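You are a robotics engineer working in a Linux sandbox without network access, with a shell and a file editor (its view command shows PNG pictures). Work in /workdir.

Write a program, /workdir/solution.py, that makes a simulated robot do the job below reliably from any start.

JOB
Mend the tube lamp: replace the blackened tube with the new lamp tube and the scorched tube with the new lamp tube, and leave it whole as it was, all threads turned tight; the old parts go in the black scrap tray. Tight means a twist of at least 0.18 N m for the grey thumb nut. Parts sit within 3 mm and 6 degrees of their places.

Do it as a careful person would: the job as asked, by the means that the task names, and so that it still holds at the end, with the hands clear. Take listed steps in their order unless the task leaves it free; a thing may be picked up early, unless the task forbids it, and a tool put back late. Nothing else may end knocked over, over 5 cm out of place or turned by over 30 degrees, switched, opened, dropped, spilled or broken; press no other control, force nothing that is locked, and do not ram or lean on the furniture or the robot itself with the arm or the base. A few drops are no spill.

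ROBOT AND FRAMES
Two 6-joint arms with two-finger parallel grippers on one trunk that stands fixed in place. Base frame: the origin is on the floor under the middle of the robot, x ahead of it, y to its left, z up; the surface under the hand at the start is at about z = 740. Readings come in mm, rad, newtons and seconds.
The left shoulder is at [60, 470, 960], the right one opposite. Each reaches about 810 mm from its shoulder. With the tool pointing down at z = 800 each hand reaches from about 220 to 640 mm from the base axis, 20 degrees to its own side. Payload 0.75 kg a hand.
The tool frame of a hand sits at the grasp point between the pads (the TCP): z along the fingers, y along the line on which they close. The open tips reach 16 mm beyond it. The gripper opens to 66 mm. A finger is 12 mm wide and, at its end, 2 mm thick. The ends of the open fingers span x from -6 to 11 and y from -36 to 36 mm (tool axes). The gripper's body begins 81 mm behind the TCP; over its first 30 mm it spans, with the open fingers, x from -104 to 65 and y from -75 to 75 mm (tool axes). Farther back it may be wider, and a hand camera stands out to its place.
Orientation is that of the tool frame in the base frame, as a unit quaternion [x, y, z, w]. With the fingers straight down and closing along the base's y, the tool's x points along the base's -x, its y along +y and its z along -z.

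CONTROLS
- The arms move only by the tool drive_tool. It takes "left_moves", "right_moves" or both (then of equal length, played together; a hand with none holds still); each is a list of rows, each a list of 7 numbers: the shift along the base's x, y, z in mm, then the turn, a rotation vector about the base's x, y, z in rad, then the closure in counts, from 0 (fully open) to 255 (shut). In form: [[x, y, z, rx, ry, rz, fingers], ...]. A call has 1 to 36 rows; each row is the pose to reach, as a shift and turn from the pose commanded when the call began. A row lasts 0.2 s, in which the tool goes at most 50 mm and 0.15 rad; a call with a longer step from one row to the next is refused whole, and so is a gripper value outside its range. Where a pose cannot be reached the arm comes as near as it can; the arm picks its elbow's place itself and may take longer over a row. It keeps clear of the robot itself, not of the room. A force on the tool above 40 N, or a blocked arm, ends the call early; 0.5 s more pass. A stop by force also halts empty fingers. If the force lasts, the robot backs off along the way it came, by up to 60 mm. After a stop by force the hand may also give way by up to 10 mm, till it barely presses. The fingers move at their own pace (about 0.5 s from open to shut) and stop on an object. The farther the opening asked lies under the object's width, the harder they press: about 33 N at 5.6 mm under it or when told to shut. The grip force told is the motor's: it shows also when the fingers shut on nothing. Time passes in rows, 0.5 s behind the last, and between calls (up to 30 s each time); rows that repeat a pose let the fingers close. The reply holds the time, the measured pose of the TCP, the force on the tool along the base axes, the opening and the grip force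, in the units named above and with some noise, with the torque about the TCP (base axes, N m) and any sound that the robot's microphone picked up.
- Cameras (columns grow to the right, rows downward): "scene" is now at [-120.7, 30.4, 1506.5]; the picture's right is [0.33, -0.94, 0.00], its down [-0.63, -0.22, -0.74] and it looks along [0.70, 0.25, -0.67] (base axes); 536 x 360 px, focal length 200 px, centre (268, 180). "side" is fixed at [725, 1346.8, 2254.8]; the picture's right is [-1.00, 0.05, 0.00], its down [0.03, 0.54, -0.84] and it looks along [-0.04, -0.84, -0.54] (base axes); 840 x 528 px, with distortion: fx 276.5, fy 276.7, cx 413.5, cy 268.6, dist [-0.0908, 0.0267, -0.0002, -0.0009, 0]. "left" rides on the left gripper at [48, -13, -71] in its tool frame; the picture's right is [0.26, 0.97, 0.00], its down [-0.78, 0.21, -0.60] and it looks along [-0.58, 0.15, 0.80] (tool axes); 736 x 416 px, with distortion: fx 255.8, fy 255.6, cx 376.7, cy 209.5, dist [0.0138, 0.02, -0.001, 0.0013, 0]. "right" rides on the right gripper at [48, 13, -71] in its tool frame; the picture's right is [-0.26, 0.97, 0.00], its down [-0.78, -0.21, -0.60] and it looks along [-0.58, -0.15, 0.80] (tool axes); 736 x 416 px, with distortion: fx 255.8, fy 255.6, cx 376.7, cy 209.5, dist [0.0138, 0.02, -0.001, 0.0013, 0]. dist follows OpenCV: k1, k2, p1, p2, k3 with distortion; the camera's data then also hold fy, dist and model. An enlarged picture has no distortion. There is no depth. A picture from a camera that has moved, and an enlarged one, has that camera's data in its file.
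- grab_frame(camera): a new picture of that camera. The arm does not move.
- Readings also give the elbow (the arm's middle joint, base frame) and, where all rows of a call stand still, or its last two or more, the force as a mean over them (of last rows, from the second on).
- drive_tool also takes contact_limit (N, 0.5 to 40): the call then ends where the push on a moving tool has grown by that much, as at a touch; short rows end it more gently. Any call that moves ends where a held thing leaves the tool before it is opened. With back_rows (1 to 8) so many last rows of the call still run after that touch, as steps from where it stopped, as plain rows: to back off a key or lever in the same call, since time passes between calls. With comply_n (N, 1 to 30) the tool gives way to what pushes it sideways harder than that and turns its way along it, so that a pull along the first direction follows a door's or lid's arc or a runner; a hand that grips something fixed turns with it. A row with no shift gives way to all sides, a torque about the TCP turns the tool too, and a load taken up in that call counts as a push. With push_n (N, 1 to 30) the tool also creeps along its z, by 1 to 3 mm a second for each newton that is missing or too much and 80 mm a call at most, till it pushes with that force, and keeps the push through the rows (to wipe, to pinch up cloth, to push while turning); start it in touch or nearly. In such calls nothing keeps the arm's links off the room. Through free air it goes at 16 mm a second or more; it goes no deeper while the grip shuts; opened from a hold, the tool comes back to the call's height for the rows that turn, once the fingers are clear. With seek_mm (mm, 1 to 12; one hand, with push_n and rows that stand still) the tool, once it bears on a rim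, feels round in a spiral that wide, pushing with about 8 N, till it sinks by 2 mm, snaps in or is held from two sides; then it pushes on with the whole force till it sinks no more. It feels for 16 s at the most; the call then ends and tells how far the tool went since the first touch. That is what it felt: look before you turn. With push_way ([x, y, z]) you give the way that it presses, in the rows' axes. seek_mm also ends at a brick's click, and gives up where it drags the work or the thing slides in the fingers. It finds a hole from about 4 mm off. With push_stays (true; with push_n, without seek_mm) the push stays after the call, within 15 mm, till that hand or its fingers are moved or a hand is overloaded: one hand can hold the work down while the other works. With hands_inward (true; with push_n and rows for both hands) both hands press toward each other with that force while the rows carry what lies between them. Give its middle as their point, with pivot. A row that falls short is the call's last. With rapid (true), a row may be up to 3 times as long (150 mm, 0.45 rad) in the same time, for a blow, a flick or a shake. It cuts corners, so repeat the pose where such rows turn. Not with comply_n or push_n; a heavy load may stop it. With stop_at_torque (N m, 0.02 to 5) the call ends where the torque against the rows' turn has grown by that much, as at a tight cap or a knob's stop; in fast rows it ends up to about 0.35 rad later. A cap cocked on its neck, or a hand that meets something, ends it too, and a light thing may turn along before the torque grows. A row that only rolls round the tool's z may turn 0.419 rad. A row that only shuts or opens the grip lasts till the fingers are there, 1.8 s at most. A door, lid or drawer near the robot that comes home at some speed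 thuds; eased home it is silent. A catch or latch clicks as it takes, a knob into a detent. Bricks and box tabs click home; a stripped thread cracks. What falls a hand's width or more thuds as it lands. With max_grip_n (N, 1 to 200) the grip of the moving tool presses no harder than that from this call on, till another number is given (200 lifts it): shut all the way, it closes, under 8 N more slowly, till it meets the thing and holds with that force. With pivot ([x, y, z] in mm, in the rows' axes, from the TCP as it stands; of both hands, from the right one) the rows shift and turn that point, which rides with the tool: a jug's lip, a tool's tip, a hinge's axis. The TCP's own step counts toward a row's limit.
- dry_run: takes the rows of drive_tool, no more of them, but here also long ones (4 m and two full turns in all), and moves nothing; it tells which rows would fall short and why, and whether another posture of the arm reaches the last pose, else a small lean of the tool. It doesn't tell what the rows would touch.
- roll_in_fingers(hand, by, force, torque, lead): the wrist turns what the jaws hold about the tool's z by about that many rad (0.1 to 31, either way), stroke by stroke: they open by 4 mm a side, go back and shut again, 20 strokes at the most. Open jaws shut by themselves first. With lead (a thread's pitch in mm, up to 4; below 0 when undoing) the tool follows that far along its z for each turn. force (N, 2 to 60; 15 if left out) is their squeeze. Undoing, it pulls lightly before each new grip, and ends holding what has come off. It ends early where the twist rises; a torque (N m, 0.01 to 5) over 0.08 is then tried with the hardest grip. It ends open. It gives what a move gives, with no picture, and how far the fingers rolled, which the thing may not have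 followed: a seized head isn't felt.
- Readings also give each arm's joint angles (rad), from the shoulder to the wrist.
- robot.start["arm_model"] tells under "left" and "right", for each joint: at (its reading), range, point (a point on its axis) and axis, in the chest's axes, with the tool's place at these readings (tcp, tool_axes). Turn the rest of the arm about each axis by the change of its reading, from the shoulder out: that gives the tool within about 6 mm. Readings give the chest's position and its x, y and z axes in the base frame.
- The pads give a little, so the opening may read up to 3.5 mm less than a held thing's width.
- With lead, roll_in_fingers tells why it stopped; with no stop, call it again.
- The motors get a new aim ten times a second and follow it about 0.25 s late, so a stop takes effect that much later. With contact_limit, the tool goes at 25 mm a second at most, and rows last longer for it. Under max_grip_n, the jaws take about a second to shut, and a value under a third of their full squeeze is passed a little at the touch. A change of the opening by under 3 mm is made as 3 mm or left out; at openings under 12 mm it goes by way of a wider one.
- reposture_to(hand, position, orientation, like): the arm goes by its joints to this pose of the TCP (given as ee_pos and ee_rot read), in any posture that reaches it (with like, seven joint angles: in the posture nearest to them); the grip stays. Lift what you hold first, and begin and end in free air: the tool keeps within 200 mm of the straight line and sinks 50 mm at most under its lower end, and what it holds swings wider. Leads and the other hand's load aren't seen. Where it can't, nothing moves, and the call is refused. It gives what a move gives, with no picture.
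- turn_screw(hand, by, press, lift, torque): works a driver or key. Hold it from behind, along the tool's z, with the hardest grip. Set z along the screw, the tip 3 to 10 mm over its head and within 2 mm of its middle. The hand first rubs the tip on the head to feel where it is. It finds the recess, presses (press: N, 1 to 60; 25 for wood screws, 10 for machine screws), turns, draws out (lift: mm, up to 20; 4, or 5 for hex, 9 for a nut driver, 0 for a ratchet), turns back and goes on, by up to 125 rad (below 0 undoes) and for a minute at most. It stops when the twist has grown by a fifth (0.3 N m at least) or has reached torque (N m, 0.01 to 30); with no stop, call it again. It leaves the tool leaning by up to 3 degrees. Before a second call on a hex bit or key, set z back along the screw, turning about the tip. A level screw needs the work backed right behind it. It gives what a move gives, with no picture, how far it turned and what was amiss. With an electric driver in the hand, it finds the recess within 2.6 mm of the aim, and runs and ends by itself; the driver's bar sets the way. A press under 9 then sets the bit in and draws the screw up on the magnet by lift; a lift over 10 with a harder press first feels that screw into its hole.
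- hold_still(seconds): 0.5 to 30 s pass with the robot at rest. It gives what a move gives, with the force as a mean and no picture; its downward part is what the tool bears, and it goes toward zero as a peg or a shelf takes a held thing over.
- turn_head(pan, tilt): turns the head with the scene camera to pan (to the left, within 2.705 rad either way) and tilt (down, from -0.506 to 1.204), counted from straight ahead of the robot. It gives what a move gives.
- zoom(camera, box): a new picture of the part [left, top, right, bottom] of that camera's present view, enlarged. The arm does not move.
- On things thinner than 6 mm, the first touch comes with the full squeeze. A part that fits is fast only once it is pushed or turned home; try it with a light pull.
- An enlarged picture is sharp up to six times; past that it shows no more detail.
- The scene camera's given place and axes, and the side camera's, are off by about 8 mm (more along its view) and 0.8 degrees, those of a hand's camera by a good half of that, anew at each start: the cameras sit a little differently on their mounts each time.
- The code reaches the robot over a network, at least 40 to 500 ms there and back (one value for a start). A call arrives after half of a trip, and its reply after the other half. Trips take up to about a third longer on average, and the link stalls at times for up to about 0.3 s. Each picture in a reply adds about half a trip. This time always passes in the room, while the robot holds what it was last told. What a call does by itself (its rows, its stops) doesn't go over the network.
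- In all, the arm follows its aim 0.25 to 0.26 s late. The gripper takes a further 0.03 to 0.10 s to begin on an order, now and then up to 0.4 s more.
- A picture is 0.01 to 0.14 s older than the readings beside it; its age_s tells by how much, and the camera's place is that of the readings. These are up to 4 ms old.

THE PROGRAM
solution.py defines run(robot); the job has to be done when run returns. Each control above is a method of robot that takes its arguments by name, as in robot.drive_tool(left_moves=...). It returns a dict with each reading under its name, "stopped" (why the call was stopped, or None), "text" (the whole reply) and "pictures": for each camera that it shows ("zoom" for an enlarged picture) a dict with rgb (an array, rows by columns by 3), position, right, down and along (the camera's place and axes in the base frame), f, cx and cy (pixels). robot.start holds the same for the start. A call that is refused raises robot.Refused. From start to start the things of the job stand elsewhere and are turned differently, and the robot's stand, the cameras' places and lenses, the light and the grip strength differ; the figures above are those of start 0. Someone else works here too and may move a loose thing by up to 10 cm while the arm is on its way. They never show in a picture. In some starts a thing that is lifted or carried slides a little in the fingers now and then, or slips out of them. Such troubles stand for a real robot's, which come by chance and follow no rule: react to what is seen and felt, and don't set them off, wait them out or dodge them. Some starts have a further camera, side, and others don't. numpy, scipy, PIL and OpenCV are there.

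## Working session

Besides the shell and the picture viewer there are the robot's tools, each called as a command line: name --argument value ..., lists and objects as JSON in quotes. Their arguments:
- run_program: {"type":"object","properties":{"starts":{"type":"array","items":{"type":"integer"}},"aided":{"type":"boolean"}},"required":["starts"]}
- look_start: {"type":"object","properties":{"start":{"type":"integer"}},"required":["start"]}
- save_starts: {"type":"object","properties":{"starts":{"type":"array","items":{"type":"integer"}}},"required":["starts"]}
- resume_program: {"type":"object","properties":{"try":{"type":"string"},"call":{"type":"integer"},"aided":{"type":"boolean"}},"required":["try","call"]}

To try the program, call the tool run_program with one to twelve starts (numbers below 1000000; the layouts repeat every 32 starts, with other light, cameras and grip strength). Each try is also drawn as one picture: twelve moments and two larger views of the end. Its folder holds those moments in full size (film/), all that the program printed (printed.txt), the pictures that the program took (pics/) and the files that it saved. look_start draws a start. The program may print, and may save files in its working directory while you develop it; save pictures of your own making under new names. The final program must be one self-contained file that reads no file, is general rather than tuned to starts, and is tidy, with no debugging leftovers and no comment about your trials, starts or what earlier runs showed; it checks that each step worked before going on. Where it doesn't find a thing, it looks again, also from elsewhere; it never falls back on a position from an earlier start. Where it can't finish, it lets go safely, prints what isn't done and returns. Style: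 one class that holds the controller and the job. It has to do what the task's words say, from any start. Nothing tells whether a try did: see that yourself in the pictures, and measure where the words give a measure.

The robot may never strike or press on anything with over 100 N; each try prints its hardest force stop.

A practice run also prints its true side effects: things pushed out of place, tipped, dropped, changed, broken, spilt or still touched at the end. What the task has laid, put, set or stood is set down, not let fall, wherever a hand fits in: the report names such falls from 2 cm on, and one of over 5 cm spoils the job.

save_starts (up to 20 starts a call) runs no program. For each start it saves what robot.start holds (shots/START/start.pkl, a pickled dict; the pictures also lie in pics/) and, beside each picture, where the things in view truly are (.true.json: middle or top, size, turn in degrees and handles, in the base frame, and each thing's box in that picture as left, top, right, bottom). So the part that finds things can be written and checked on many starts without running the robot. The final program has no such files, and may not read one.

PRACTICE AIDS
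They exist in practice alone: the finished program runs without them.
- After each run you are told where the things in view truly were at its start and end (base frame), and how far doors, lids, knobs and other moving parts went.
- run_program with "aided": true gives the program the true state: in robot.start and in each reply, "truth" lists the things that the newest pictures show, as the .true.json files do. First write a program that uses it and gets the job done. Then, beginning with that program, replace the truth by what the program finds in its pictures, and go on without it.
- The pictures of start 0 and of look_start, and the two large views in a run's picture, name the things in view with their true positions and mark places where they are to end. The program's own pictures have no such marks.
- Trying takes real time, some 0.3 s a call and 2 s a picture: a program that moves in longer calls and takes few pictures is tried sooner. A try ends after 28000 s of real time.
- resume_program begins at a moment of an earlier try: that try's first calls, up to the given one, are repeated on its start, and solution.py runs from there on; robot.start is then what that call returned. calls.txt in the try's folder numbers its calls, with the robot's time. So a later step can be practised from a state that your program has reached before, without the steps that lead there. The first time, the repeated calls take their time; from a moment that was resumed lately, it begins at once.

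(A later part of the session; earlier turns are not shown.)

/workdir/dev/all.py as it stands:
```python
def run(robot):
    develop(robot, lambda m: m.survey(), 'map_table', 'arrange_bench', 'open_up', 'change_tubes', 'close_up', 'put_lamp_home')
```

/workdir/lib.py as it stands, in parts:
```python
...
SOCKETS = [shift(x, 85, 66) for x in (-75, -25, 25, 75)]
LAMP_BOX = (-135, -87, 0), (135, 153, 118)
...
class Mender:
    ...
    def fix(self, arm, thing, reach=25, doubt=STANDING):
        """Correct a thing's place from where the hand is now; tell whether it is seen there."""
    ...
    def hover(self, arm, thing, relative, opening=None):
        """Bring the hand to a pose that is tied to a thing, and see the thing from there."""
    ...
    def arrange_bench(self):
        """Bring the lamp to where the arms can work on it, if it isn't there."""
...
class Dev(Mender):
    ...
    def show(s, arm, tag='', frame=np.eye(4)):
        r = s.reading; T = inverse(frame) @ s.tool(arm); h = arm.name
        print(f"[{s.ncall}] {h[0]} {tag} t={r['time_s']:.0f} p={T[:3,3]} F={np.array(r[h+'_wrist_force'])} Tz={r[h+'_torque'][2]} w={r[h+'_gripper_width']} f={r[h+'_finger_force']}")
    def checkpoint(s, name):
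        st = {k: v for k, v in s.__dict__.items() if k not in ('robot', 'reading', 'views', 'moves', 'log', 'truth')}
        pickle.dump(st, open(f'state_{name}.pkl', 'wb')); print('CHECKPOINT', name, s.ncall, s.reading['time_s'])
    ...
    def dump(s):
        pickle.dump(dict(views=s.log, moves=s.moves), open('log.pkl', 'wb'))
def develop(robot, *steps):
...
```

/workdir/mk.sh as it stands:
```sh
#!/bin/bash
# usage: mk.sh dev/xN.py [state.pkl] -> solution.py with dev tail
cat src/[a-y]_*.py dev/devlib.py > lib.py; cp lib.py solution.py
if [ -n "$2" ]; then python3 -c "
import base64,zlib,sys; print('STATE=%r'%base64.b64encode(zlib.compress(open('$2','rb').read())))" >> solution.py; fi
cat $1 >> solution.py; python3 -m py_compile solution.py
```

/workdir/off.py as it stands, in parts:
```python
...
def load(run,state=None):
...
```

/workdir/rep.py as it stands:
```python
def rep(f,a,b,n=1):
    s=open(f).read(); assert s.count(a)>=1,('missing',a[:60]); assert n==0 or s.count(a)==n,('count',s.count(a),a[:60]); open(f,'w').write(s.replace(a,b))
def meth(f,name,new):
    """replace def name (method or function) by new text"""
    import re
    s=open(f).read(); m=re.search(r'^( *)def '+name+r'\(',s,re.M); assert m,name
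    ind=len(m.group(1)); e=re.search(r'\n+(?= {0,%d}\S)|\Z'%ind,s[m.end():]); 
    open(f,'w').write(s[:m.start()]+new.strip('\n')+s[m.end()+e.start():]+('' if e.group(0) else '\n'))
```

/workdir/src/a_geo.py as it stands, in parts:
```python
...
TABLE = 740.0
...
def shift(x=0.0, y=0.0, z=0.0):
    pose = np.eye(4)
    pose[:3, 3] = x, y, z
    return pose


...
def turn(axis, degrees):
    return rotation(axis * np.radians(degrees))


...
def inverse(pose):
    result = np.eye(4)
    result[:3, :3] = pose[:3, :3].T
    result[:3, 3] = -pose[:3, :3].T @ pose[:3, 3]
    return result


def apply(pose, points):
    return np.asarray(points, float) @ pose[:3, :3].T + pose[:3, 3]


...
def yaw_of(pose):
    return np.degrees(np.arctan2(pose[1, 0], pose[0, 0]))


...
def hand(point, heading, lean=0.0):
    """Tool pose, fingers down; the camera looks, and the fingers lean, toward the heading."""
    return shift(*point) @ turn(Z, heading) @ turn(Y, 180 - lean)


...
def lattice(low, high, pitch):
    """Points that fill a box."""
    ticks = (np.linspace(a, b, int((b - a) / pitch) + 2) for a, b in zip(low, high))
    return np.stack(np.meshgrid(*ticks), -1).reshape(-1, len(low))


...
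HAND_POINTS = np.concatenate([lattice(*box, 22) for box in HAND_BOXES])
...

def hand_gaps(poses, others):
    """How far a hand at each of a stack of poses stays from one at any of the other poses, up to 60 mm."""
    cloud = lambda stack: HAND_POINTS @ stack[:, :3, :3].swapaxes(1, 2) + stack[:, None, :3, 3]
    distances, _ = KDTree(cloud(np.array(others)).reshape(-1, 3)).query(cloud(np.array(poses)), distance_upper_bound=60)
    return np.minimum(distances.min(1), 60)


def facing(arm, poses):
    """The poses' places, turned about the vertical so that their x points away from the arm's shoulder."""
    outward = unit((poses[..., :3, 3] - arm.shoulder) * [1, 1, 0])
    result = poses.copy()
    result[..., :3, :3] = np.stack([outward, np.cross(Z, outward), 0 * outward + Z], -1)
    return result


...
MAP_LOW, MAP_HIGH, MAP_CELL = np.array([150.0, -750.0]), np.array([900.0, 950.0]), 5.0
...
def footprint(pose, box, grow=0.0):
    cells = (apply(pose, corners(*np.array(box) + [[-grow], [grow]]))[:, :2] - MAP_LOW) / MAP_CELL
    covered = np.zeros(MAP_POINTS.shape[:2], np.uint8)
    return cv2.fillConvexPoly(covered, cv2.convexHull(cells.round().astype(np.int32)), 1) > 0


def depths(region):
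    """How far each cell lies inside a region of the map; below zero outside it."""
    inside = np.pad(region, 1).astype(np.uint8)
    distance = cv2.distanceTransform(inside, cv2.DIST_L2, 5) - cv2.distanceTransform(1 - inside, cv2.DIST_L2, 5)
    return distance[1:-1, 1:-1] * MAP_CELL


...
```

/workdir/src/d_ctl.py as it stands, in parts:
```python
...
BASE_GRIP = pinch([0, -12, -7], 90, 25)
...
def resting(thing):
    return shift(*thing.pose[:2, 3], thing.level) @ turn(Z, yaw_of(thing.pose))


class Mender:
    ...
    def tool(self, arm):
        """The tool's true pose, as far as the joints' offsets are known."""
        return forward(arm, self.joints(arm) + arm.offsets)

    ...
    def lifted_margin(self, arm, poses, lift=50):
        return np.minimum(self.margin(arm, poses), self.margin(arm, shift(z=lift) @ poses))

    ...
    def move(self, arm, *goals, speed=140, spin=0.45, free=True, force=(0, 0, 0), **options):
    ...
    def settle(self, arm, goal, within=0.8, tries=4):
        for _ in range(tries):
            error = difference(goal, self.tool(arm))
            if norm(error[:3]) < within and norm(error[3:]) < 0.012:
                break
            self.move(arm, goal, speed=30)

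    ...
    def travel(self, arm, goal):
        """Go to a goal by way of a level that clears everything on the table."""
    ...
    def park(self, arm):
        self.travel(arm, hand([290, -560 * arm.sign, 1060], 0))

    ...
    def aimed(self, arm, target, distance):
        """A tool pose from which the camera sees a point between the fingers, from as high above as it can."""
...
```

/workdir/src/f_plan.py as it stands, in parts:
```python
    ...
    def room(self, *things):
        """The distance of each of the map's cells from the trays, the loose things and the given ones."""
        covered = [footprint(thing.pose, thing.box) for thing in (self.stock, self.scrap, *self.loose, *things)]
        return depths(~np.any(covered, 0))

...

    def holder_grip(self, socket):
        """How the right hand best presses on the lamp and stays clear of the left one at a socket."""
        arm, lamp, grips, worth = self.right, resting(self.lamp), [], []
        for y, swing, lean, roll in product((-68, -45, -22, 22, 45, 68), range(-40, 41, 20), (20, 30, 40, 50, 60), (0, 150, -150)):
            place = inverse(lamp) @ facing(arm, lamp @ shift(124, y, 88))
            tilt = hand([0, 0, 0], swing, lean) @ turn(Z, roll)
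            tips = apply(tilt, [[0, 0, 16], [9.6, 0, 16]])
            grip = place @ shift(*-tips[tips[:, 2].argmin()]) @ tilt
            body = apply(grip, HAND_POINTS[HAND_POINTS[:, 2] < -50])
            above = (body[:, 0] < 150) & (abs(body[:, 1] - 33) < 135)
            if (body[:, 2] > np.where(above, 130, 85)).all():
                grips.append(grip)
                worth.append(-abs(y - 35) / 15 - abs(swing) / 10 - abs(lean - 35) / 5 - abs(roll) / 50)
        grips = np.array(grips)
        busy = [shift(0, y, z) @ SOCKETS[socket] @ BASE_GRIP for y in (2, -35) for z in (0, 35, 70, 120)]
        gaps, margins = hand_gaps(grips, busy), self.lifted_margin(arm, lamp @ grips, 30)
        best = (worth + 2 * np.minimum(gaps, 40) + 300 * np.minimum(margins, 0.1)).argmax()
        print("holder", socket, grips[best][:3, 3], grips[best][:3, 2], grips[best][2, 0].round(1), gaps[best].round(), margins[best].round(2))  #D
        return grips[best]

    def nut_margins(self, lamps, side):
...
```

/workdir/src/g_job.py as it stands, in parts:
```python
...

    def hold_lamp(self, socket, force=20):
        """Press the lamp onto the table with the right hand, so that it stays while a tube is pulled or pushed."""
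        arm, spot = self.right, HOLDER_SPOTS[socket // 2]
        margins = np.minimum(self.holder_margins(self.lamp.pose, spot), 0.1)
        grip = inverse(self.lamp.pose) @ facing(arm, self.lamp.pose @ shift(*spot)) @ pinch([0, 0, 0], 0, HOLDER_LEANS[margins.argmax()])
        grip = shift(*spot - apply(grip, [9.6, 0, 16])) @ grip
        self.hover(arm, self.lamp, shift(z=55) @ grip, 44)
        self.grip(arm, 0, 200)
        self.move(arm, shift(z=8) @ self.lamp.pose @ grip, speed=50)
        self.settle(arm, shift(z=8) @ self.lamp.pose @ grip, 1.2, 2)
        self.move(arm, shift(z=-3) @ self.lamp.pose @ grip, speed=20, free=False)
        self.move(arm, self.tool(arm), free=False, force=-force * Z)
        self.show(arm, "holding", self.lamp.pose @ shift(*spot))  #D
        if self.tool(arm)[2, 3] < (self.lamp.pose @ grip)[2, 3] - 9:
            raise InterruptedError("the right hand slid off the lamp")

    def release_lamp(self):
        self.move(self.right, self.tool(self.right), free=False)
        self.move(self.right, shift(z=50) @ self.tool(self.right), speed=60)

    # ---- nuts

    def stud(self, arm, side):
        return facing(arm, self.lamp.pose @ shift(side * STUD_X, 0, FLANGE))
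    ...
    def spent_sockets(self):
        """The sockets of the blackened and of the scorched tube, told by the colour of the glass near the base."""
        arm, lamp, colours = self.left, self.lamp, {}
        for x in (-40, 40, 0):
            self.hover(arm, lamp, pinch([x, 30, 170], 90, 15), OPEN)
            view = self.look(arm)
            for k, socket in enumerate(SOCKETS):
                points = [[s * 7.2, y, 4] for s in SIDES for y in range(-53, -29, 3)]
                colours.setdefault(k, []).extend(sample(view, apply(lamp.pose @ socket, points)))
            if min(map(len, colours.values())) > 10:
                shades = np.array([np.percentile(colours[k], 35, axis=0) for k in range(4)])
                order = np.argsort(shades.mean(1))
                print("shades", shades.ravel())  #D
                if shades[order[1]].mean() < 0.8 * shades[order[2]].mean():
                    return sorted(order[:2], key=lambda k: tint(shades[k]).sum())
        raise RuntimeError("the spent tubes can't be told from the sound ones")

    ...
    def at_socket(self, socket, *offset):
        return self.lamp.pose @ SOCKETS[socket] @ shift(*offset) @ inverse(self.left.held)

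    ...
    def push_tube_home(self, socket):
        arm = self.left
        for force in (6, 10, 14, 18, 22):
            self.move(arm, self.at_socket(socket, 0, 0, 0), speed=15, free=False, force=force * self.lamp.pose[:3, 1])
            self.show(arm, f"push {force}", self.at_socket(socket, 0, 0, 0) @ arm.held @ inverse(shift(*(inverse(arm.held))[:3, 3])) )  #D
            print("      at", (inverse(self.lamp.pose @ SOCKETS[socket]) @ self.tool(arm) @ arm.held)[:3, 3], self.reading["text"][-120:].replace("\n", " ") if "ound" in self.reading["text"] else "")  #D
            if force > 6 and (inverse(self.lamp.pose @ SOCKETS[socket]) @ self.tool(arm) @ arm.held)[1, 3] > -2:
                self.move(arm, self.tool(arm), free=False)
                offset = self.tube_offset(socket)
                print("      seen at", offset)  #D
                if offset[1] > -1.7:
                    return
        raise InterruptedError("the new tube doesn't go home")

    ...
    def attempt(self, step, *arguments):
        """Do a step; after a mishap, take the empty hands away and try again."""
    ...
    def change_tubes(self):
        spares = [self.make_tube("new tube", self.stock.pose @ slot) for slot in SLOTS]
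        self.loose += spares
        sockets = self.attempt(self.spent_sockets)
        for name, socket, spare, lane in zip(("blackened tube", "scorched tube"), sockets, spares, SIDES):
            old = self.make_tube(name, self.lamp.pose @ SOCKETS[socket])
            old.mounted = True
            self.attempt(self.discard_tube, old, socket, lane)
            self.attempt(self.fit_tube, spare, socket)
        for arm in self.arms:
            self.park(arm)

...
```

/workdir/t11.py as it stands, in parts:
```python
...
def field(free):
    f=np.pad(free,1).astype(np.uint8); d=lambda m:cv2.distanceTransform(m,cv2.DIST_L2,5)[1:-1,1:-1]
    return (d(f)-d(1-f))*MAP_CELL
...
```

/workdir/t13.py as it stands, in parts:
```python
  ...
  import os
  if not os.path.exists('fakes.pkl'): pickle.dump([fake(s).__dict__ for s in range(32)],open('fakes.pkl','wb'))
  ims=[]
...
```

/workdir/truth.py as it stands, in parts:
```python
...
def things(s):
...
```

```bash
cd /workdir && python3 - <<'E'
from rep import *
meth('src/f_plan.py','holder_grip','''
    def holder_grip(self, socket):
        """How the right hand best presses on the lamp and stays clear of the left one at a socket."""
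        arm, lamp, grips, worth = self.right, resting(self.lamp), [], []
        for y, swing, lean, roll in product((-68, -45, -22, 22, 45, 68), range(-60, 61, 15), range(20, 71, 10), (0, 90, -90, 150, -150)):
            tilt = hand([0, 0, 0], swing, lean) @ turn(Z, roll)
            tips = apply(tilt, [[0, 0, 16], [9.6, 0, 16]])
            grips.append(facing(arm, lamp @ shift(124, y, 88)) @ shift(*-tips[tips[:, 2].argmin()]) @ tilt)
            worth.append(-abs(y - 35) / 10 - abs(swing) / 10 - abs(lean - 35) / 5 - abs(roll) / 50)
        grips = np.array(grips)
        body = hand_points(grips)[:, HAND_POINTS[:, 2] < -50]
        clear = body[..., 2].min(1) > TABLE + 45
        for obstacle, height in ((depths(~footprint(lamp, LAMP_BOX)), 130), (self.room(), 80), (self.from_clutter, 250)):
            clear &= ((map_values(obstacle, body) > 12) | (body[..., 2] > TABLE + height)).all(1)
        busy = [lamp @ SOCKETS[socket] @ shift(0, y, z) @ BASE_GRIP for y, z in ((2, 0), (-18, 0), (-18, 35), (0, 35), (-30, 70), (-30, 120))]
        gaps, margins = hand_gaps(grips, busy), self.lifted_margin(arm, grips, 30)
        best = (worth + 2 * np.minimum(gaps, 35) + 400 * np.minimum(margins, 0.08) + 100 * clear).argmax()
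        g = inverse(lamp) @ grips[best]; print("holder", socket, g[1, 3].round(), g[:3, 2], g[2, 0].round(1), gaps[best].round(), margins[best].round(2), clear[best] * 1)  #D
        return inverse(lamp) @ grips[best]
''')
meth('src/a_geo.py','hand_gaps','''
def hand_points(poses):
    poses = np.array(poses)
    return HAND_POINTS @ poses[:, :3, :3].swapaxes(1, 2) + poses[:, None, :3, 3]


def hand_gaps(poses, others):
    """How far a hand at each of a stack of poses stays from one at any of the other poses, up to 60 mm."""
    distances, _ = KDTree(hand_points(others).reshape(-1, 3)).query(hand_points(poses), distance_upper_bound=60)
    return np.minimum(distances.min(1), 60)
''')
meth('src/a_geo.py','least','''
def map_values(field, points):
    cells = np.clip(((points[..., :2] - MAP_LOW) / MAP_CELL).round().astype(int), 0, np.array(field.shape[::-1]) - 1)
    return field[cells[..., 1], cells[..., 0]]


def least(field, poses, box):
    """The least value of a map under a box, for each of a stack of poses."""
    points = lattice(box[0][:2], box[1][:2], 30) @ poses[:, :2, :2].swapaxes(1, 2) + poses[:, None, :2, 3]
    return map_values(field, points).min(1)
''')
E
./mk.sh dev/all.py; cat > t15.py <<'E'
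from off import *
import time, io
if not os.path.exists('benches.pkl'):
  B=[]
  for s,d in enumerate(pickle.load(open('fakes.pkl','rb'))):
    m=Dev.__new__(Dev); m.__dict__.update(d); start=m.lamp.pose
    def drag(goal): m.lamp.pose=goal
    m.drag_lamp=drag
    with contextlib.redirect_stdout(io.StringIO()): m.arrange_bench()
    del m.drag_lamp; m.hood.pose=m.hood_place; m.loose=[m.hood]; B.append(m.__dict__)
  pickle.dump(B,open('benches.pkl','wb'))
for s,d in enumerate(pickle.load(open('benches.pkl','rb'))):
    m=Dev.__new__(Dev); m.__dict__.update(d)
    buf=io.StringIO(); t0=time.time()
    with contextlib.redirect_stdout(buf):
        for k in (0,2,3): m.holder_grip(k)
    print(s, '%.0f'%yaw_of(m.lamp.pose), buf.getvalue().replace('\n',' ').replace('holder','|').replace('  ',' '), round(time.time()-t0,1))
E
sed -i 's/^import time, io/import time, io, os/' t15.py; ./py t15.py
```

```text
0 -110 | 0 45.0 [-0.5 0.2 -0.9] -0.5 60.0 0.17 1 | 2 49.0 [-0.8 -0.4 -0.5] -0.9 34.0 0.42 1 | 3 27.0 [-0.8 -0.4 -0.3] -0.9 8.0 0.21 1  1.6
1 -88 | 0 45.0 [-0.4 0.3 -0.9] -0.5 60.0 0.22 1 | 2 58.0 [-0.8 -0.2 -0.5] -0.0 35.0 0.34 1 | 3 -69.0 [-0.8 0.1 -0.6] -0.0 18.0 0.22 1  1.3
2 -94 | 0 45.0 [-0.4 0.2 -0.9] -0.5 60.0 0.32 1 | 2 70.0 [-0.7 -0.2 -0.6] -0.8 34.0 0.34 1 | 3 43.0 [-0.6 0.2 -0.8] 0.6 4.0 0.09 1  1.3
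3 -96 | 0 45.0 [-0.4 0.3 -0.9] -0.5 60.0 0.23 1 | 2 -73.0 [-0.4 0.3 -0.9] 0.4 35.0 0.14 1 | 3 -55.0 [-0.2 0.6 -0.8] 0.6 10.0 0.45 1  1.4
4 -89 | 0 45.0 [-0.4 0.3 -0.9] -0.5 60.0 0.28 1 | 2 70.0 [-0.7 -0.2 -0.6] -0.8 34.0 0.29 1 | 3 -69.0 [-0.8 0.1 -0.6] -0.0 18.0 0.28 1  1.3
5 -72 | 0 16.0 [-0.5 0.4 -0.8] -0.0 60.0 0.14 1 | 2 -76.0 [-0.4 0.5 -0.8] -0.0 45.0 0.1 1 | 3 -80.0 [-0.1 0.8 -0.6] 0.7 30.0 0.32 1  1.4
6 -92 | 0 45.0 [-0.4 0.3 -0.9] -0.5 60.0 0.18 1 | 2 46.0 [-0.9 -0.1 -0.5] -0.9 44.0 0.36 1 | 3 -68.0 [-0.8 0. -0.6] -0.0 14.0 0.14 1  1.3
7 -89 | 0 45.0 [-0.4 0.3 -0.9] -0.5 60.0 0.27 1 | 2 45.0 [-0.9 -0. -0.5] -0.9 46.0 0.44 1 | 3 -69.0 [-0.8 0.1 -0.6] -0.0 18.0 0.27 1  1.3
8 -88 | 0 45.0 [-0.4 0.3 -0.9] -0.5 60.0 0.28 1 | 2 43.0 [-0.8 0.2 -0.5] -0.9 35.0 0.09 1 | 3 -69.0 [-0.8 0.1 -0.6] -0.0 18.0 0.23 1  1.3
9 -104 | 0 -26.0 [-0.7 0.2 -0.6] -0.0 60.0 0.1 1 | 2 -47.0 [-0.7 0.2 -0.6] -0.8 34.0 0.11 1 | 3 -74.0 [-0.7 0.4 -0.6] 0.7 32.0 0.13 1  1.4
10 -94 | 0 45.0 [-0.4 0.3 -0.9] -0.5 60.0 0.26 1 | 2 44.0 [-0.9 0.1 -0.5] -0.9 40.0 0.13 1 | 3 72.0 [-0.9 -0.3 -0.3] -0.9 13.0 0.23 1  1.3
11 -142 | 0 45.0 [-0.5 -0.2 -0.9] -0.5 60.0 0.27 1 | 2 43.0 [-0.8 0.1 -0.6] 0.7 33.0 0.26 1 | 3 45.0 [-0.5 -0.2 -0.9] -0.5 2.0 0.27 1  1.7
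12 -102 | 0 45.0 [-0.4 0.3 -0.9] -0.5 60.0 0.17 1 | 2 47.0 [-0.8 -0.2 -0.5] -0.9 40.0 0.37 1 | 3 73.0 [-0.8 -0.4 -0.3] -0.9 14.0 0.29 1  1.4
13 -79 | 0 45.0 [-0.3 0.4 -0.9] -0.5 60.0 0.29 1 | 2 19.0 [-0.8 0.3 -0.5] -0.9 35.0 0.13 1 | 3 -70.0 [-0.8 0.1 -0.6] -0.0 20.0 0.27 1  1.4
14 -86 | 0 45.0 [-0.4 0.3 -0.9] -0.5 60.0 0.31 1 | 2 43.0 [-0.8 0.2 -0.5] -0.9 36.0 0.31 1 | 3 -56.0 [-0.3 0.7 -0.6] 0.7 19.0 0.26 1  1.3
15 -107 | 0 45.0 [-0.5 0.2 -0.9] -0.5 60.0 0.27 1 | 2 46.0 [-0.9 -0.1 -0.5] -0.9 42.0 0.13 1 | 3 27.0 [-0.8 -0.4 -0.3] -0.9 8.0 0.25 1  1.4
16 -125 | 0 45.0 [-0.5 -0. -0.9] -0.5 60.0 0.26 1 | 2 73.0 [-0.7 -0.4 -0.5] -0.9 42.0 0.07 1 | 3 45.0 [-0.5 -0. -0.9] -0.5 2.0 0.26 1  1.5
17 -77 | 0 22.0 [-0.3 0.4 -0.9] -0.5 60.0 0.13 1 | 2 -74.0 [-0.3 0.4 -0.9] 0.4 35.0 0.31 1 | 3 -80.0 [-0.2 0.7 -0.6] 0.7 31.0 0.3 1  1.4
18 -106 | 0 45.0 [-0.5 0.1 -0.9] -0.5 60.0 0.27 1 | 2 69.0 [-0.7 -0.2 -0.6] -0.8 33.0 0.3 1 | 3 -72.0 [-0.6 0.2 -0.8] -0.0 13.0 0.17 1  1.4
19 -118 | 0 45.0 [-0.5 0.1 -0.9] -0.5 60.0 0.21 1 | 2 70.0 [-0.7 -0.2 -0.6] -0.8 33.0 0.25 1 | 3 -50.0 [-0.6 0.3 -0.8] 0.6 9.0 0.23 1  1.5
20 -83 | 0 -26.0 [-0.6 0.5 -0.6] -0.8 60.0 0.12 1 | 2 -49.0 [-0.6 0.5 -0.6] -0.8 37.0 0.11 1 | 3 -78.0 [-0.5 0.6 -0.6] -0.0 32.0 0.15 1  1.3
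21 -97 | 0 45.0 [-0.4 0.2 -0.9] -0.5 60.0 0.23 1 | 2 45.0 [-0.9 -0. -0.5] -0.9 46.0 0.12 1 | 3 48.0 [-0.9 -0.3 -0.3] -0.9 11.0 0.27 1  1.3
22 -75 | 0 -47.0 [-0.4 0.5 -0.8] -0.6 60.0 0.16 1 | 2 -48.0 [-0.6 0.4 -0.6] -0.8 37.0 0.16 1 | 3 -74.0 [-0.7 0.4 -0.6] -0.0 31.0 0.09 1  1.5
23 -117 | 0 45.0 [-0.5 0.1 -0.9] -0.5 60.0 0.16 1 | 2 70.0 [-0.7 -0.3 -0.6] -0.8 33.0 0.26 1 | 3 -71.0 [-0.7 0.2 -0.6] -0.0 21.0 0.07 1  1.5
24 -80 | 0 22.0 [-0.3 0.4 -0.9] -0.5 60.0 0.28 1 | 2 44.0 [-0.9 0.1 -0.5] -0.9 41.0 0.42 1 | 3 -71.0 [-0.7 0.2 -0.6] -0.0 22.0 0.26 1  1.4
25 -77 | 0 45.0 [-0.3 0.4 -0.9] -0.5 60.0 0.29 1 | 2 44.0 [-0.9 0.1 -0.5] -0.9 42.0 0.23 1 | 3 -71.0 [-0.7 0.2 -0.6] -0.0 22.0 0.26 1  1.4
26 -87 | 0 45.0 [-0.3 0.4 -0.9] -0.5 60.0 0.28 1 | 2 45.0 [-0.9 0. -0.5] -0.9 46.0 0.44 1 | 3 -56.0 [-0.3 0.7 -0.6] 0.7 19.0 0.29 1  1.3
27 -78 | 0 16.0 [-0.5 0.4 -0.8] -0.0 60.0 0.17 1 | 2 -75.0 [-0.5 0.5 -0.8] -0.0 44.0 0.09 1 | 3 -80.0 [-0.2 0.7 -0.6] -0.0 29.0 0.31 1  1.4
28 -15 | 0 -52.0 [ 0.2 0.5 -0.9] -0.0 56.0 0.14 1 | 2 -80.0 [ 0.1 0.8 -0.6] -0.0 37.0 0.08 1 | 3 -80.0 [-0.3 0.7 -0.6] 0.7 30.0 0.18 1  2.1
29 -86 | 0 45.0 [-0.4 0.3 -0.9] -0.5 60.0 0.22 1 | 2 45.0 [-0.9 -0. -0.5] -0.9 45.0 0.16 1 | 3 -79.0 [-0.3 0.7 -0.6] 0.7 31.0 0.27 1  1.3
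30 -72 | 0 45.0 [-0.3 0.4 -0.9] -0.5 60.0 0.36 1 | 2 20.0 [-0.8 0.2 -0.5] -0.9 36.0 0.43 1 | 3 -73.0 [-0.7 0.3 -0.6] 0.7 32.0 0.23 1  1.5
31 -98 | 0 45.0 [-0.4 0.3 -0.9] -0.5 60.0 0.25 1 | 2 -73.0 [-0.4 0.3 -0.9] 0.4 35.0 0.17 1 | 3 -55.0 [-0.2 0.6 -0.8] 0.6 10.0 0.48 1  1.4
```

```bash
cd /workdir && cat truth.py; python3 - <<'E'
import glob,json,numpy as np
from truth import things
for s in range(32):
    T=things(s)
    print(s,sorted(set(k for k in (T if isinstance(T,dict) else [t['name'] for t in T]) if 'black' in k and 'tube' in k or 'scorch' in k)),end='; ')
E
```

```text
import json,glob,pickle,numpy as np
def things(s):
    th={}
    for f in glob.glob(f'shots/{s}/pics/*.true.json'):
        for t in json.load(open(f))['things']:
            if 'centre' in t and 'size' in t:
                th[(t['name'],tuple(t['centre']))]=t
    out={}
    for k,t in sorted(th.items()): out.setdefault(t['name'],[]).append(t)
    return out
if __name__=='__main__':
  SL=np.array([60,470]);SR=np.array([60,-470])
  for s in range(32):
    T=things(s);h=T['lamp hood'][0];c=np.array(h['centre'][:2]);a=np.radians(h['yaw'])
    X=np.array([np.cos(a),np.sin(a)]);Y=np.array([-X[1],X[0]])
    d=lambda p:f"{np.linalg.norm(p-SL):4.0f}/{np.linalg.norm(p-SR):4.0f}"
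    print(f"{s:2d} yaw{h['yaw']:5.0f} nutL",d(c-122*X),'nutR',d(c+122*X),'hood',d(c),'sock',*[d(c+x*X+60*Y) for x in(-75,-25,25,75)],'scrap',d(np.array(T['black scrap tray'][0]['centre'][:2])) if 'black scrap tray' in T else None)
0 []; 1 []; 2 []; 3 []; 4 []; 5 []; 6 []; 7 []; 8 []; 9 []; 10 []; 11 []; 12 []; 13 []; 14 []; 15 []; 16 []; 17 []; 18 []; 19 []; 20 []; 21 []; 22 []; 23 []; 24 []; 25 []; 26 []; 27 []; 28 []; 29 []; 30 []; 31 []; 
```

```bash
cd /workdir && python3 - <<'E'
from rep import *
rep('src/f_plan.py','        return inverse(lamp) @ grips[best]\n','        return inverse(lamp) @ grips[best] if gaps[best] > 18 and margins[best] > 0 and clear[best] else None\n')
meth('src/g_job.py','hold_lamp','''
    def hold_lamp(self, socket, force=20):
        """Press the lamp onto the table with the right hand, so that it stays while a tube is pulled or pushed."""
        arm, lamp = self.right, self.lamp
        self.hover(arm, lamp, inverse(lamp.pose) @ self.aimed(arm, apply(lamp.pose, [80, 0, 88]), 230), 44)
        grip = self.holder_grip(socket)
        if grip is None:
            return self.park(arm)
        self.travel(arm, shift(z=45) @ lamp.pose @ grip)
        self.fix(arm, lamp, 12, (3, 3, 2, 0.4, 0.4, 1))
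        self.grip(arm, 0, 200)
        self.move(arm, shift(z=8) @ lamp.pose @ grip, speed=50)
        self.settle(arm, shift(z=8) @ lamp.pose @ grip, 1.2, 2)
        self.move(arm, shift(z=-3) @ lamp.pose @ grip, speed=20, free=False)
        self.move(arm, self.tool(arm), free=False, force=-force * Z)
        self.show(arm, "holding", lamp.pose @ shift(*grip[:3, 3]))  #D
        if self.tool(arm)[2, 3] < (lamp.pose @ grip)[2, 3] - 12:
            raise InterruptedError("the right hand slid off the lamp")
''')
meth('src/g_job.py','release_lamp','''
    def release_lamp(self):
        """Take the left hand out of the way, and then the right one off the lamp."""
        self.park(self.left)
        self.move(self.right, self.tool(self.right), free=False)
        self.move(self.right, shift(z=30) @ self.tool(self.right), speed=60)
''')
rep('src/g_job.py','''                if shades[order[1]].mean() < 0.8 * shades[order[2]].mean():
''','''                if shades[order[1]].mean() < 0.8 * shades[order[2]].mean():
                    self.park(arm)
''')
rep('src/g_job.py','''            self.attempt(self.fit_tube, spare, socket)
''','''            self.attempt(self.fit_tube, spare, socket)
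            self.checkpoint(name[:5])  #D
''')
rep('src/g_job.py','''            self.show(arm, f"push {force}", self.at_socket(socket, 0, 0, 0) @ arm.held @ inverse(shift(*(inverse(arm.held))[:3, 3])) )  #D
            print("      at", (inverse(self.lamp.pose @ SOCKETS[socket]) @ self.tool(arm) @ arm.held)[:3, 3], self.reading["text"][-120:].replace("\\n", " ") if "ound" in self.reading["text"] else "")  #D
''','''            self.show(arm, f"push {force} {(inverse(self.lamp.pose @ SOCKETS[socket]) @ self.tool(arm) @ arm.held)[:3, 3]}", self.lamp.pose)  #D
''')
E
cat > dev/x8.py <<'E'
def run(robot):
    develop(robot, 'change_tubes', 'close_up', 'put_lamp_home')
E
./mk.sh dev/x8.py runs/028_start6/state_open_up.pkl
```

```text
(no output)
```

resume_program --try "028_start6" --call 197

```text
start 6: the program ran to its end; ended at 972 s after 249 calls; force stops 0; side effects: none; picture: runs/029_start6/film.png
truly, at the start (base frame, mm): tube lamp middle [410.0, 55.0, 799.0], turned -92.0 degrees; lamp hood middle [378.0, 56.0, 851.0], turned -92.0 degrees; lamp tube middle [425.0, 581.0, 762.0], turned -95.0 degrees; lamp tube middle [419.0, 523.0, 762.0], turned -95.0 degrees; grey thumb nut middle [381.0, 178.0, 855.0], turned -92.0 degrees; grey thumb nut middle [374.0, -66.0, 855.0], turned -92.0 degrees; black scrap tray top [454.0, -285.0, 744.0], turned -119.0 degrees; black scrap tray middle [454.0, -285.0, 755.0], turned -119.0 degrees; tube lamp leaflet middle [788.0, 173.0, 873.0], turned -80.0 degrees
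truly, at the end (base frame, mm): tube lamp middle [408.0, 51.0, 799.0], turned -90.0 degrees; lamp reflector middle [374.0, 50.0, 822.0], turned -90.0 degrees; lamp hood middle [436.0, 313.0, 763.0], turned 180.0 degrees; grey thumb nut middle [305.0, -211.0, 747.0], turned -118.0 degrees; blackened tube middle [466.0, -264.0, 753.0], turned 61.0 degrees; scorched tube middle [446.0, -305.0, 753.0], turned -119.0 degrees; black scrap tray top [454.0, -285.0, 744.0], turned -119.0 degrees; blue tube tray middle [425.0, 551.0, 752.0], turned -95.0 degrees; tube lamp leaflet middle [788.0, 173.0, 873.0], turned -80.0 degrees; black scrap tray middle [454.0, -285.0, 755.0], turned -119.0 degrees
```

```bash
cd /workdir; cut -c1-190 runs/029_start6/out.txt | tail -n +38
```

```text
  [286] l fix lamp share 0.87 sup 115 sc 74 moved [-0.2 -0.   0.4] [-0.  -0.1 -0.1]
  [289] l held new tube share 0.86 sup 44 sc 32 moved [-0.   0.2 -0.1] [-0.1 -0.1 -0. ]
  [290] l fix lamp share 0.95 sup 62 sc 42 moved [ 0.2 -0.2 -0.2] [0.  0.1 0.2]
  [295] l held new tube share 0.90 sup 46 sc 30 moved [-0.   0.2 -0. ] [ 0.1 -0.3  0.1]
  [296] l fix lamp share 0.94 sup 70 sc 46 moved [0.1 0.2 0.1] [ 0.  -0.1  0.2]
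[296] l entered [-0.4 -8.6 -0.5] t=652 p=[-75.3  62.5  77.2] F=[-5.3  6.8  1.1] Tz=-0.09 w=30.7 f=32.8
[297] l push 6 [ 0.  -0.3 -0.2] t=655 p=[-74.8  70.8  77.5] F=[-11.5   5.9   3.2] Tz=-0.11 w=30.7 f=33.0
    <298> heard: snap
[298] l push 10 [0.4 0.7 0. ] t=657 p=[-74.4  71.8  77.7] F=[-17.    4.2   0.8] Tz=-0.22 w=30.7 f=33.1
  [300] l held new tube share 0.73 sup 38 sc 21 moved [ 0.  -0.5  0.3] [ 0.2 -0.1 -0.1]
  [301] l fix lamp share 0.95 sup 71 sc 46 moved [-0.1  0.3  0. ] [-0.  -0.  -0.2]
      seen at [-0.1 -0.2  0.4]
      gap 58.0
      gap 59.0
CHECKPOINT black 306 672.1
  [309] r fix lamp share 0.93 sup 410 sc 295 moved [0.7 0.5 1.4] [-0.2 -0.1 -0.2]
holder 2 70.0 [-0.8 -0.2 -0.5] -0.9 45.0 0.4 1
  [311] r fix lamp share 0.86 sup 420 sc 266 moved [-0.3 -1.3 -2.9] [0.5 0.4 0.9]
[317] r holding t=695 p=[-1.8  2.5  0.6] F=[-1.8 -0.9 23.5] Tz=-0.07 w=0.0 f=26.1
      gap 58.0
  [320] l fix lamp share 0.91 sup 297 sc 208 moved [-1.   0.5  1.5] [-0.5 -0.3 -1. ]
      gap 54.0
  [322] l fix lamp share 0.89 sup 198 sc 131 moved [0.1 0.4 0.5] [-0.2 -0.   0.1]
      gap 45.0
[323] l closed in t=708 p=[ 0.3 -0.1  0.2] F=[ 0.1 -1.9  2.4] Tz=0.09 w=43.7 f=0.2
[324] l grasped scorched tube t=709 p=[ -0.1 -13.2  10.8] F=[ 0.8 -3.1  5.4] Tz=0.09 w=30.7 f=32.9
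      gap 45.0
    <325> heard: pop
  [326] l held scorched tube share 0.84 sup 43 sc 28 moved [ 0.   0.7 -0.6] [-1.  -0.3  0.1]
  [327] l fix lamp share 0.90 sup 99 sc 64 moved [-0.4 -0.8 -0.7] [ 0.4  0.  -0.4]
[327] l pulled [ -0.9 -16.8  -0.8] t=712 p=[24.1 54.4 76.9] F=[ 6.  -9.8 -2.8] Tz=0.05 w=30.7 f=33.3
      gap 51.0
      gap 51.0
      gap 56.0
  [337] l held scorched tube share 0.84 sup 43 sc 27 moved [-0.1 -0.2 -0. ] [-0.3 -0.1  0.2]
  [339] r offered share 0.96 sup 110 sc 79 moved [-0.3 -1.9 -0.1] [ 3.8  1.4 -0.4]
  [341] r offered share 0.94 sup 111 sc 78 moved [ 0.3 -0.4  1.1] [ 0.1  0.3 -0.1]
[343] r at glass t=756 p=[0.  0.6 0.4] F=[6.6 4.7 1.2] Tz=0.06 w=56.2 f=0.0
  [348] r held scorched tube share 0.94 sup 83 sc 55 moved [0.1 0.1 0.6] [-1.2 -0.   0.2]
  [351] r fix scrap tray share 1.00 sup 20 sc 15 moved [ 0.1 -0.   0.5] [ 0.1 -0.   0.4]
  [353] r fix scrap tray share 0.98 sup 42 sc 31 moved [-0.2 -0.  -2.7] [ 0.2 -0.1 -0. ]
  [355] r held scorched tube share 0.88 sup 82 sc 52 moved [-0.   1.6  0.6] [0.5 0.3 0. ]
[357] r down 4 t=791 p=[ 2.2 -1.9  0.6] F=[-6.5 -1.8  7.7] Tz=-0.04 w=25.9 f=14.9
  [364] l fix new tube share 0.94 sup 68 sc 46 moved [-0.3 -2.4 -0.4] [-0.2 -0.  -0. ]
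  [366] l fix new tube share 0.82 sup 54 sc 31 moved [ 0.  -1.   0.5] [-0.2  0.1  0. ]
[369] l closed in t=817 p=[-0.3  0.6  0.9] F=[ 4.4  1.3 -4.4] Tz=-0.02 w=43.7 f=0.0
[370] l grasped new tube t=819 p=[ -0.1 -12.7  11.1] F=[ 2.8  0.3 -0.3] Tz=0.13 w=30.7 f=32.9
  [372] l held new tube share 0.90 sup 46 sc 27 moved [-0.2  0.2  0.1] [-0.6  0.2  0.5]
  [376] r fix lamp share 0.96 sup 350 sc 251 moved [1.2 0.9 2. ] [-0.1 -0.1  0.5]
holder 2 70.0 [-0.8 -0.2 -0.5] -0.9 45.0 0.4 1
  [378] r fix lamp share 0.80 sup 332 sc 204 moved [-0.2 -0.9 -3.6] [0.6 0.3 0.9]
[383] r holding t=846 p=[-0.7  1.1  0.7] F=[-3.2 -1.  22.6] Tz=-0.17 w=0.0 f=25.9
      gap 57.0
  [385] l fix lamp share 0.93 sup 140 sc 98 moved [-0.8  0.6  2. ] [-0.7 -0.3 -1. ]
      gap 56.0
  [387] l held new tube share 0.82 sup 42 sc 26 moved [-0.  -0.2  0.1] [-0.1 -0.2 -0.1]
  [388] l fix lamp share 0.90 sup 171 sc 114 moved [ 0.3 -0.1  0.3] [ 0.1  0.1 -0.2]
      gap 51.0
  [390] l held new tube share 0.88 sup 46 sc 33 moved [ 0.   0.2 -0.1] [-0.  -0.1 -0. ]
  [391] l fix lamp share 0.85 sup 79 sc 51 moved [-0.1 -0.6  0.3] [ 0.3 -0.1 -0. ]
      gap 50.0
      gap 49.0
      gap 50.0
      gap 50.0
      gap 48.0
  [397] l held new tube share 0.88 sup 45 sc 28 moved [ 0.1 -0.5  0.6] [ 1.2 -0.2 -0.2]
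  [398] l fix lamp share 0.84 sup 90 sc 61 moved [ 0.1  0.8 -0.5] [-0.2  0.   0.4]
[398] l entered [ -0.1 -10.7   1. ] t=867 p=[24.8 61.8 77.2] F=[-4.2  6.6  0.7] Tz=-0.04 w=30.7 f=32.8
      gap 44.0
[399] l push 6 [ 0.2 -1.5  0.4] t=871 p=[25.2 71.3 77. ] F=[-14.3   8.6   1.6] Tz=-0.09 w=30.7 f=33.5
      gap 44.0
[400] l push 10 [ 0.6 -1.5  0.4] t=872 p=[25.7 71.3 77. ] F=[-18.8   8.9   2.8] Tz=0.08 w=30.7 f=33.3
      gap 44.0
  [402] l held new tube share 0.80 sup 41 sc 24 moved [-0.   0.2 -0.2] [-0.4 -0.1  0.1]
  [403] l fix lamp share 0.86 sup 94 sc 61 moved [-0.1  0.2 -0.3] [ 0.1  0.  -0.1]
      seen at [ 0.3 -1.5  0.3]
      gap 44.0
      gap 52.0
CHECKPOINT scorc 408 888.2
CHECKPOINT change_tubes 410 896.3
  [413] l fix lamp share 0.85 sup 304 sc 196 moved [-1.3  1.6  0.8] [ 0.2 -0.2  0. ]
  [416] l fix reflector share 0.72 sup 61 sc 27 moved [-2.5  0.4  6.7] [-1.2 -0.5 -0.1]
  [418] l fix reflector share 0.69 sup 59 sc 28 moved [ 2.7  0.4 -6.1] [ 0.8 -0.2  0.1]
[421] l closed in t=920 p=[ 1.2  1.6 -0.1] F=[ 0.1  0.  -4.6] Tz=-0.05 w=28.8 f=0.1
[422] l grasped reflector t=922 p=[  0.9   1.5 107. ] F=[-1.   0.6 -0.2] Tz=0.07 w=7.4 f=33.0
  [424] l held reflector share 0.92 sup 55 sc 36 moved [-0.8  1.5  0.9] [-0.4  0.7  0.6]
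  [426] l held reflector share 0.90 sup 53 sc 33 moved [ 0.1 -0.1  0. ] [0.3 0.1 0.1]
  [427] l fix lamp share 1.00 sup 25 sc 15 moved [ 0.3 -0.1 -0.1] [-0.1  0.2 -0.1]
[430] l lead (0, 5, 12) [-1.1  5.1 11.7] t=939 p=[  0.2   5.1 117.8] F=[-2.3  3.1  3.4] Tz=0.02 w=7.2 f=33.2
[431] l lead (0, 0, 8) [ 0.1 -0.7  8.3] t=941 p=[  1.4  -0.7 114.4] F=[ 6.3 -8.7 -2. ] Tz=0.0 w=7.2 f=33.2
[432] l seat [ 0.  -0.6  1.3] t=943 p=[  1.4  -0.6 107.4] F=[ 0.2 -1.5 11.3] Tz=0.03 w=7.2 f=33.4
   sits [-0.1  0.   0.8 -0.  -0.  -0. ] 0.7537483225643412 1.0
  [439] l fix lamp share 0.74 sup 159 sc 86 moved [ 0.9 -0.5  0.6] [-0.3  0.3  0.2]
  [442] l fix hood share 0.99 sup 109 sc 81 moved [0.3 0.9 0.2] [-0.  -0.2 -0.1]
  [444] l fix hood share 0.43 sup 41 sc 2 moved [-7.7 -1.8 -1.7] [ 0.1 -0.5  0.1]
Trying again: the hood has gone from its place
Traceback (most recent call last):
  File "solution.py", line 1769, in develop
    step(m) if callable(step) else (getattr(m, step)(), m.checkpoint(step))
                                    ~~~~~~~~~~~~~~~~^^
  File "solution.py", line 1705, in close_up
    self.attempt(self.refit_plate, self.hood, [(0, -2, 45), (0, -2, 25), (0, -2, 16), (0, 0, 15)], closed_lamp())
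    ~~~~~~~~~~~~^^^^^^^^^^^^^^^^^^^^^^^^^^^^^^^^^^^^^^^^^^^^^^^^^^^^^^^^^^^^^^^^^^^^^^^^^^^^^^^^^^^^^^^^^^^^^^^^^
  File "solution.py", line 1667, in attempt
    return step(*arguments)
  File "solution.py", line 1495, in refit_plate
    self.pick(arm, plate, grip)
    ~~~~~~~~~^^^^^^^^^^^^^^^^^^
  File "solution.py", line 1122, in pick
    self.close_in(arm, thing, grip, min(thing.width + 20, 44))
    ~~~~~~~~~~~~~^^^^^^^^^^^^^^^^^^^^^^^^^^^^^^^^^^^^^^^^^^^^^
  File "solution.py", line 1107, in close_in
    raise InterruptedError(f"the {thing.name} has gone from its place")
InterruptedError: the hood has gone from its place
```

```bash
cd /workdir && head -3 runs/029_start6/calls.txt | cut -c1-150; grep -n "896\.\|888\.2" runs/029_start6/calls.txt | cut -c1-150; tail -n 2 runs/029_start6/calls.txt | cut -c1-150; python3 - <<'E'
import cv2,numpy as np,glob
fs=[glob.glob(f'runs/029_start6/d{n:04d}_*.jpg')[0] for n in (416,418,427,444)]
im=[cv2.imread(f) for f in fs]
cv2.imwrite('v/a.png',np.vstack([np.hstack(im[:2]),np.hstack(im[2:])]))
E
```

```text
1 2.1 s reposture_to
2 4.6 s reposture_to
3 6.5 s reposture_to
410:410 888.2 s drive_tool
412:412 896.3 s drive_tool
445 971.9 s drive_tool
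446 972.1 s grab_frame
```

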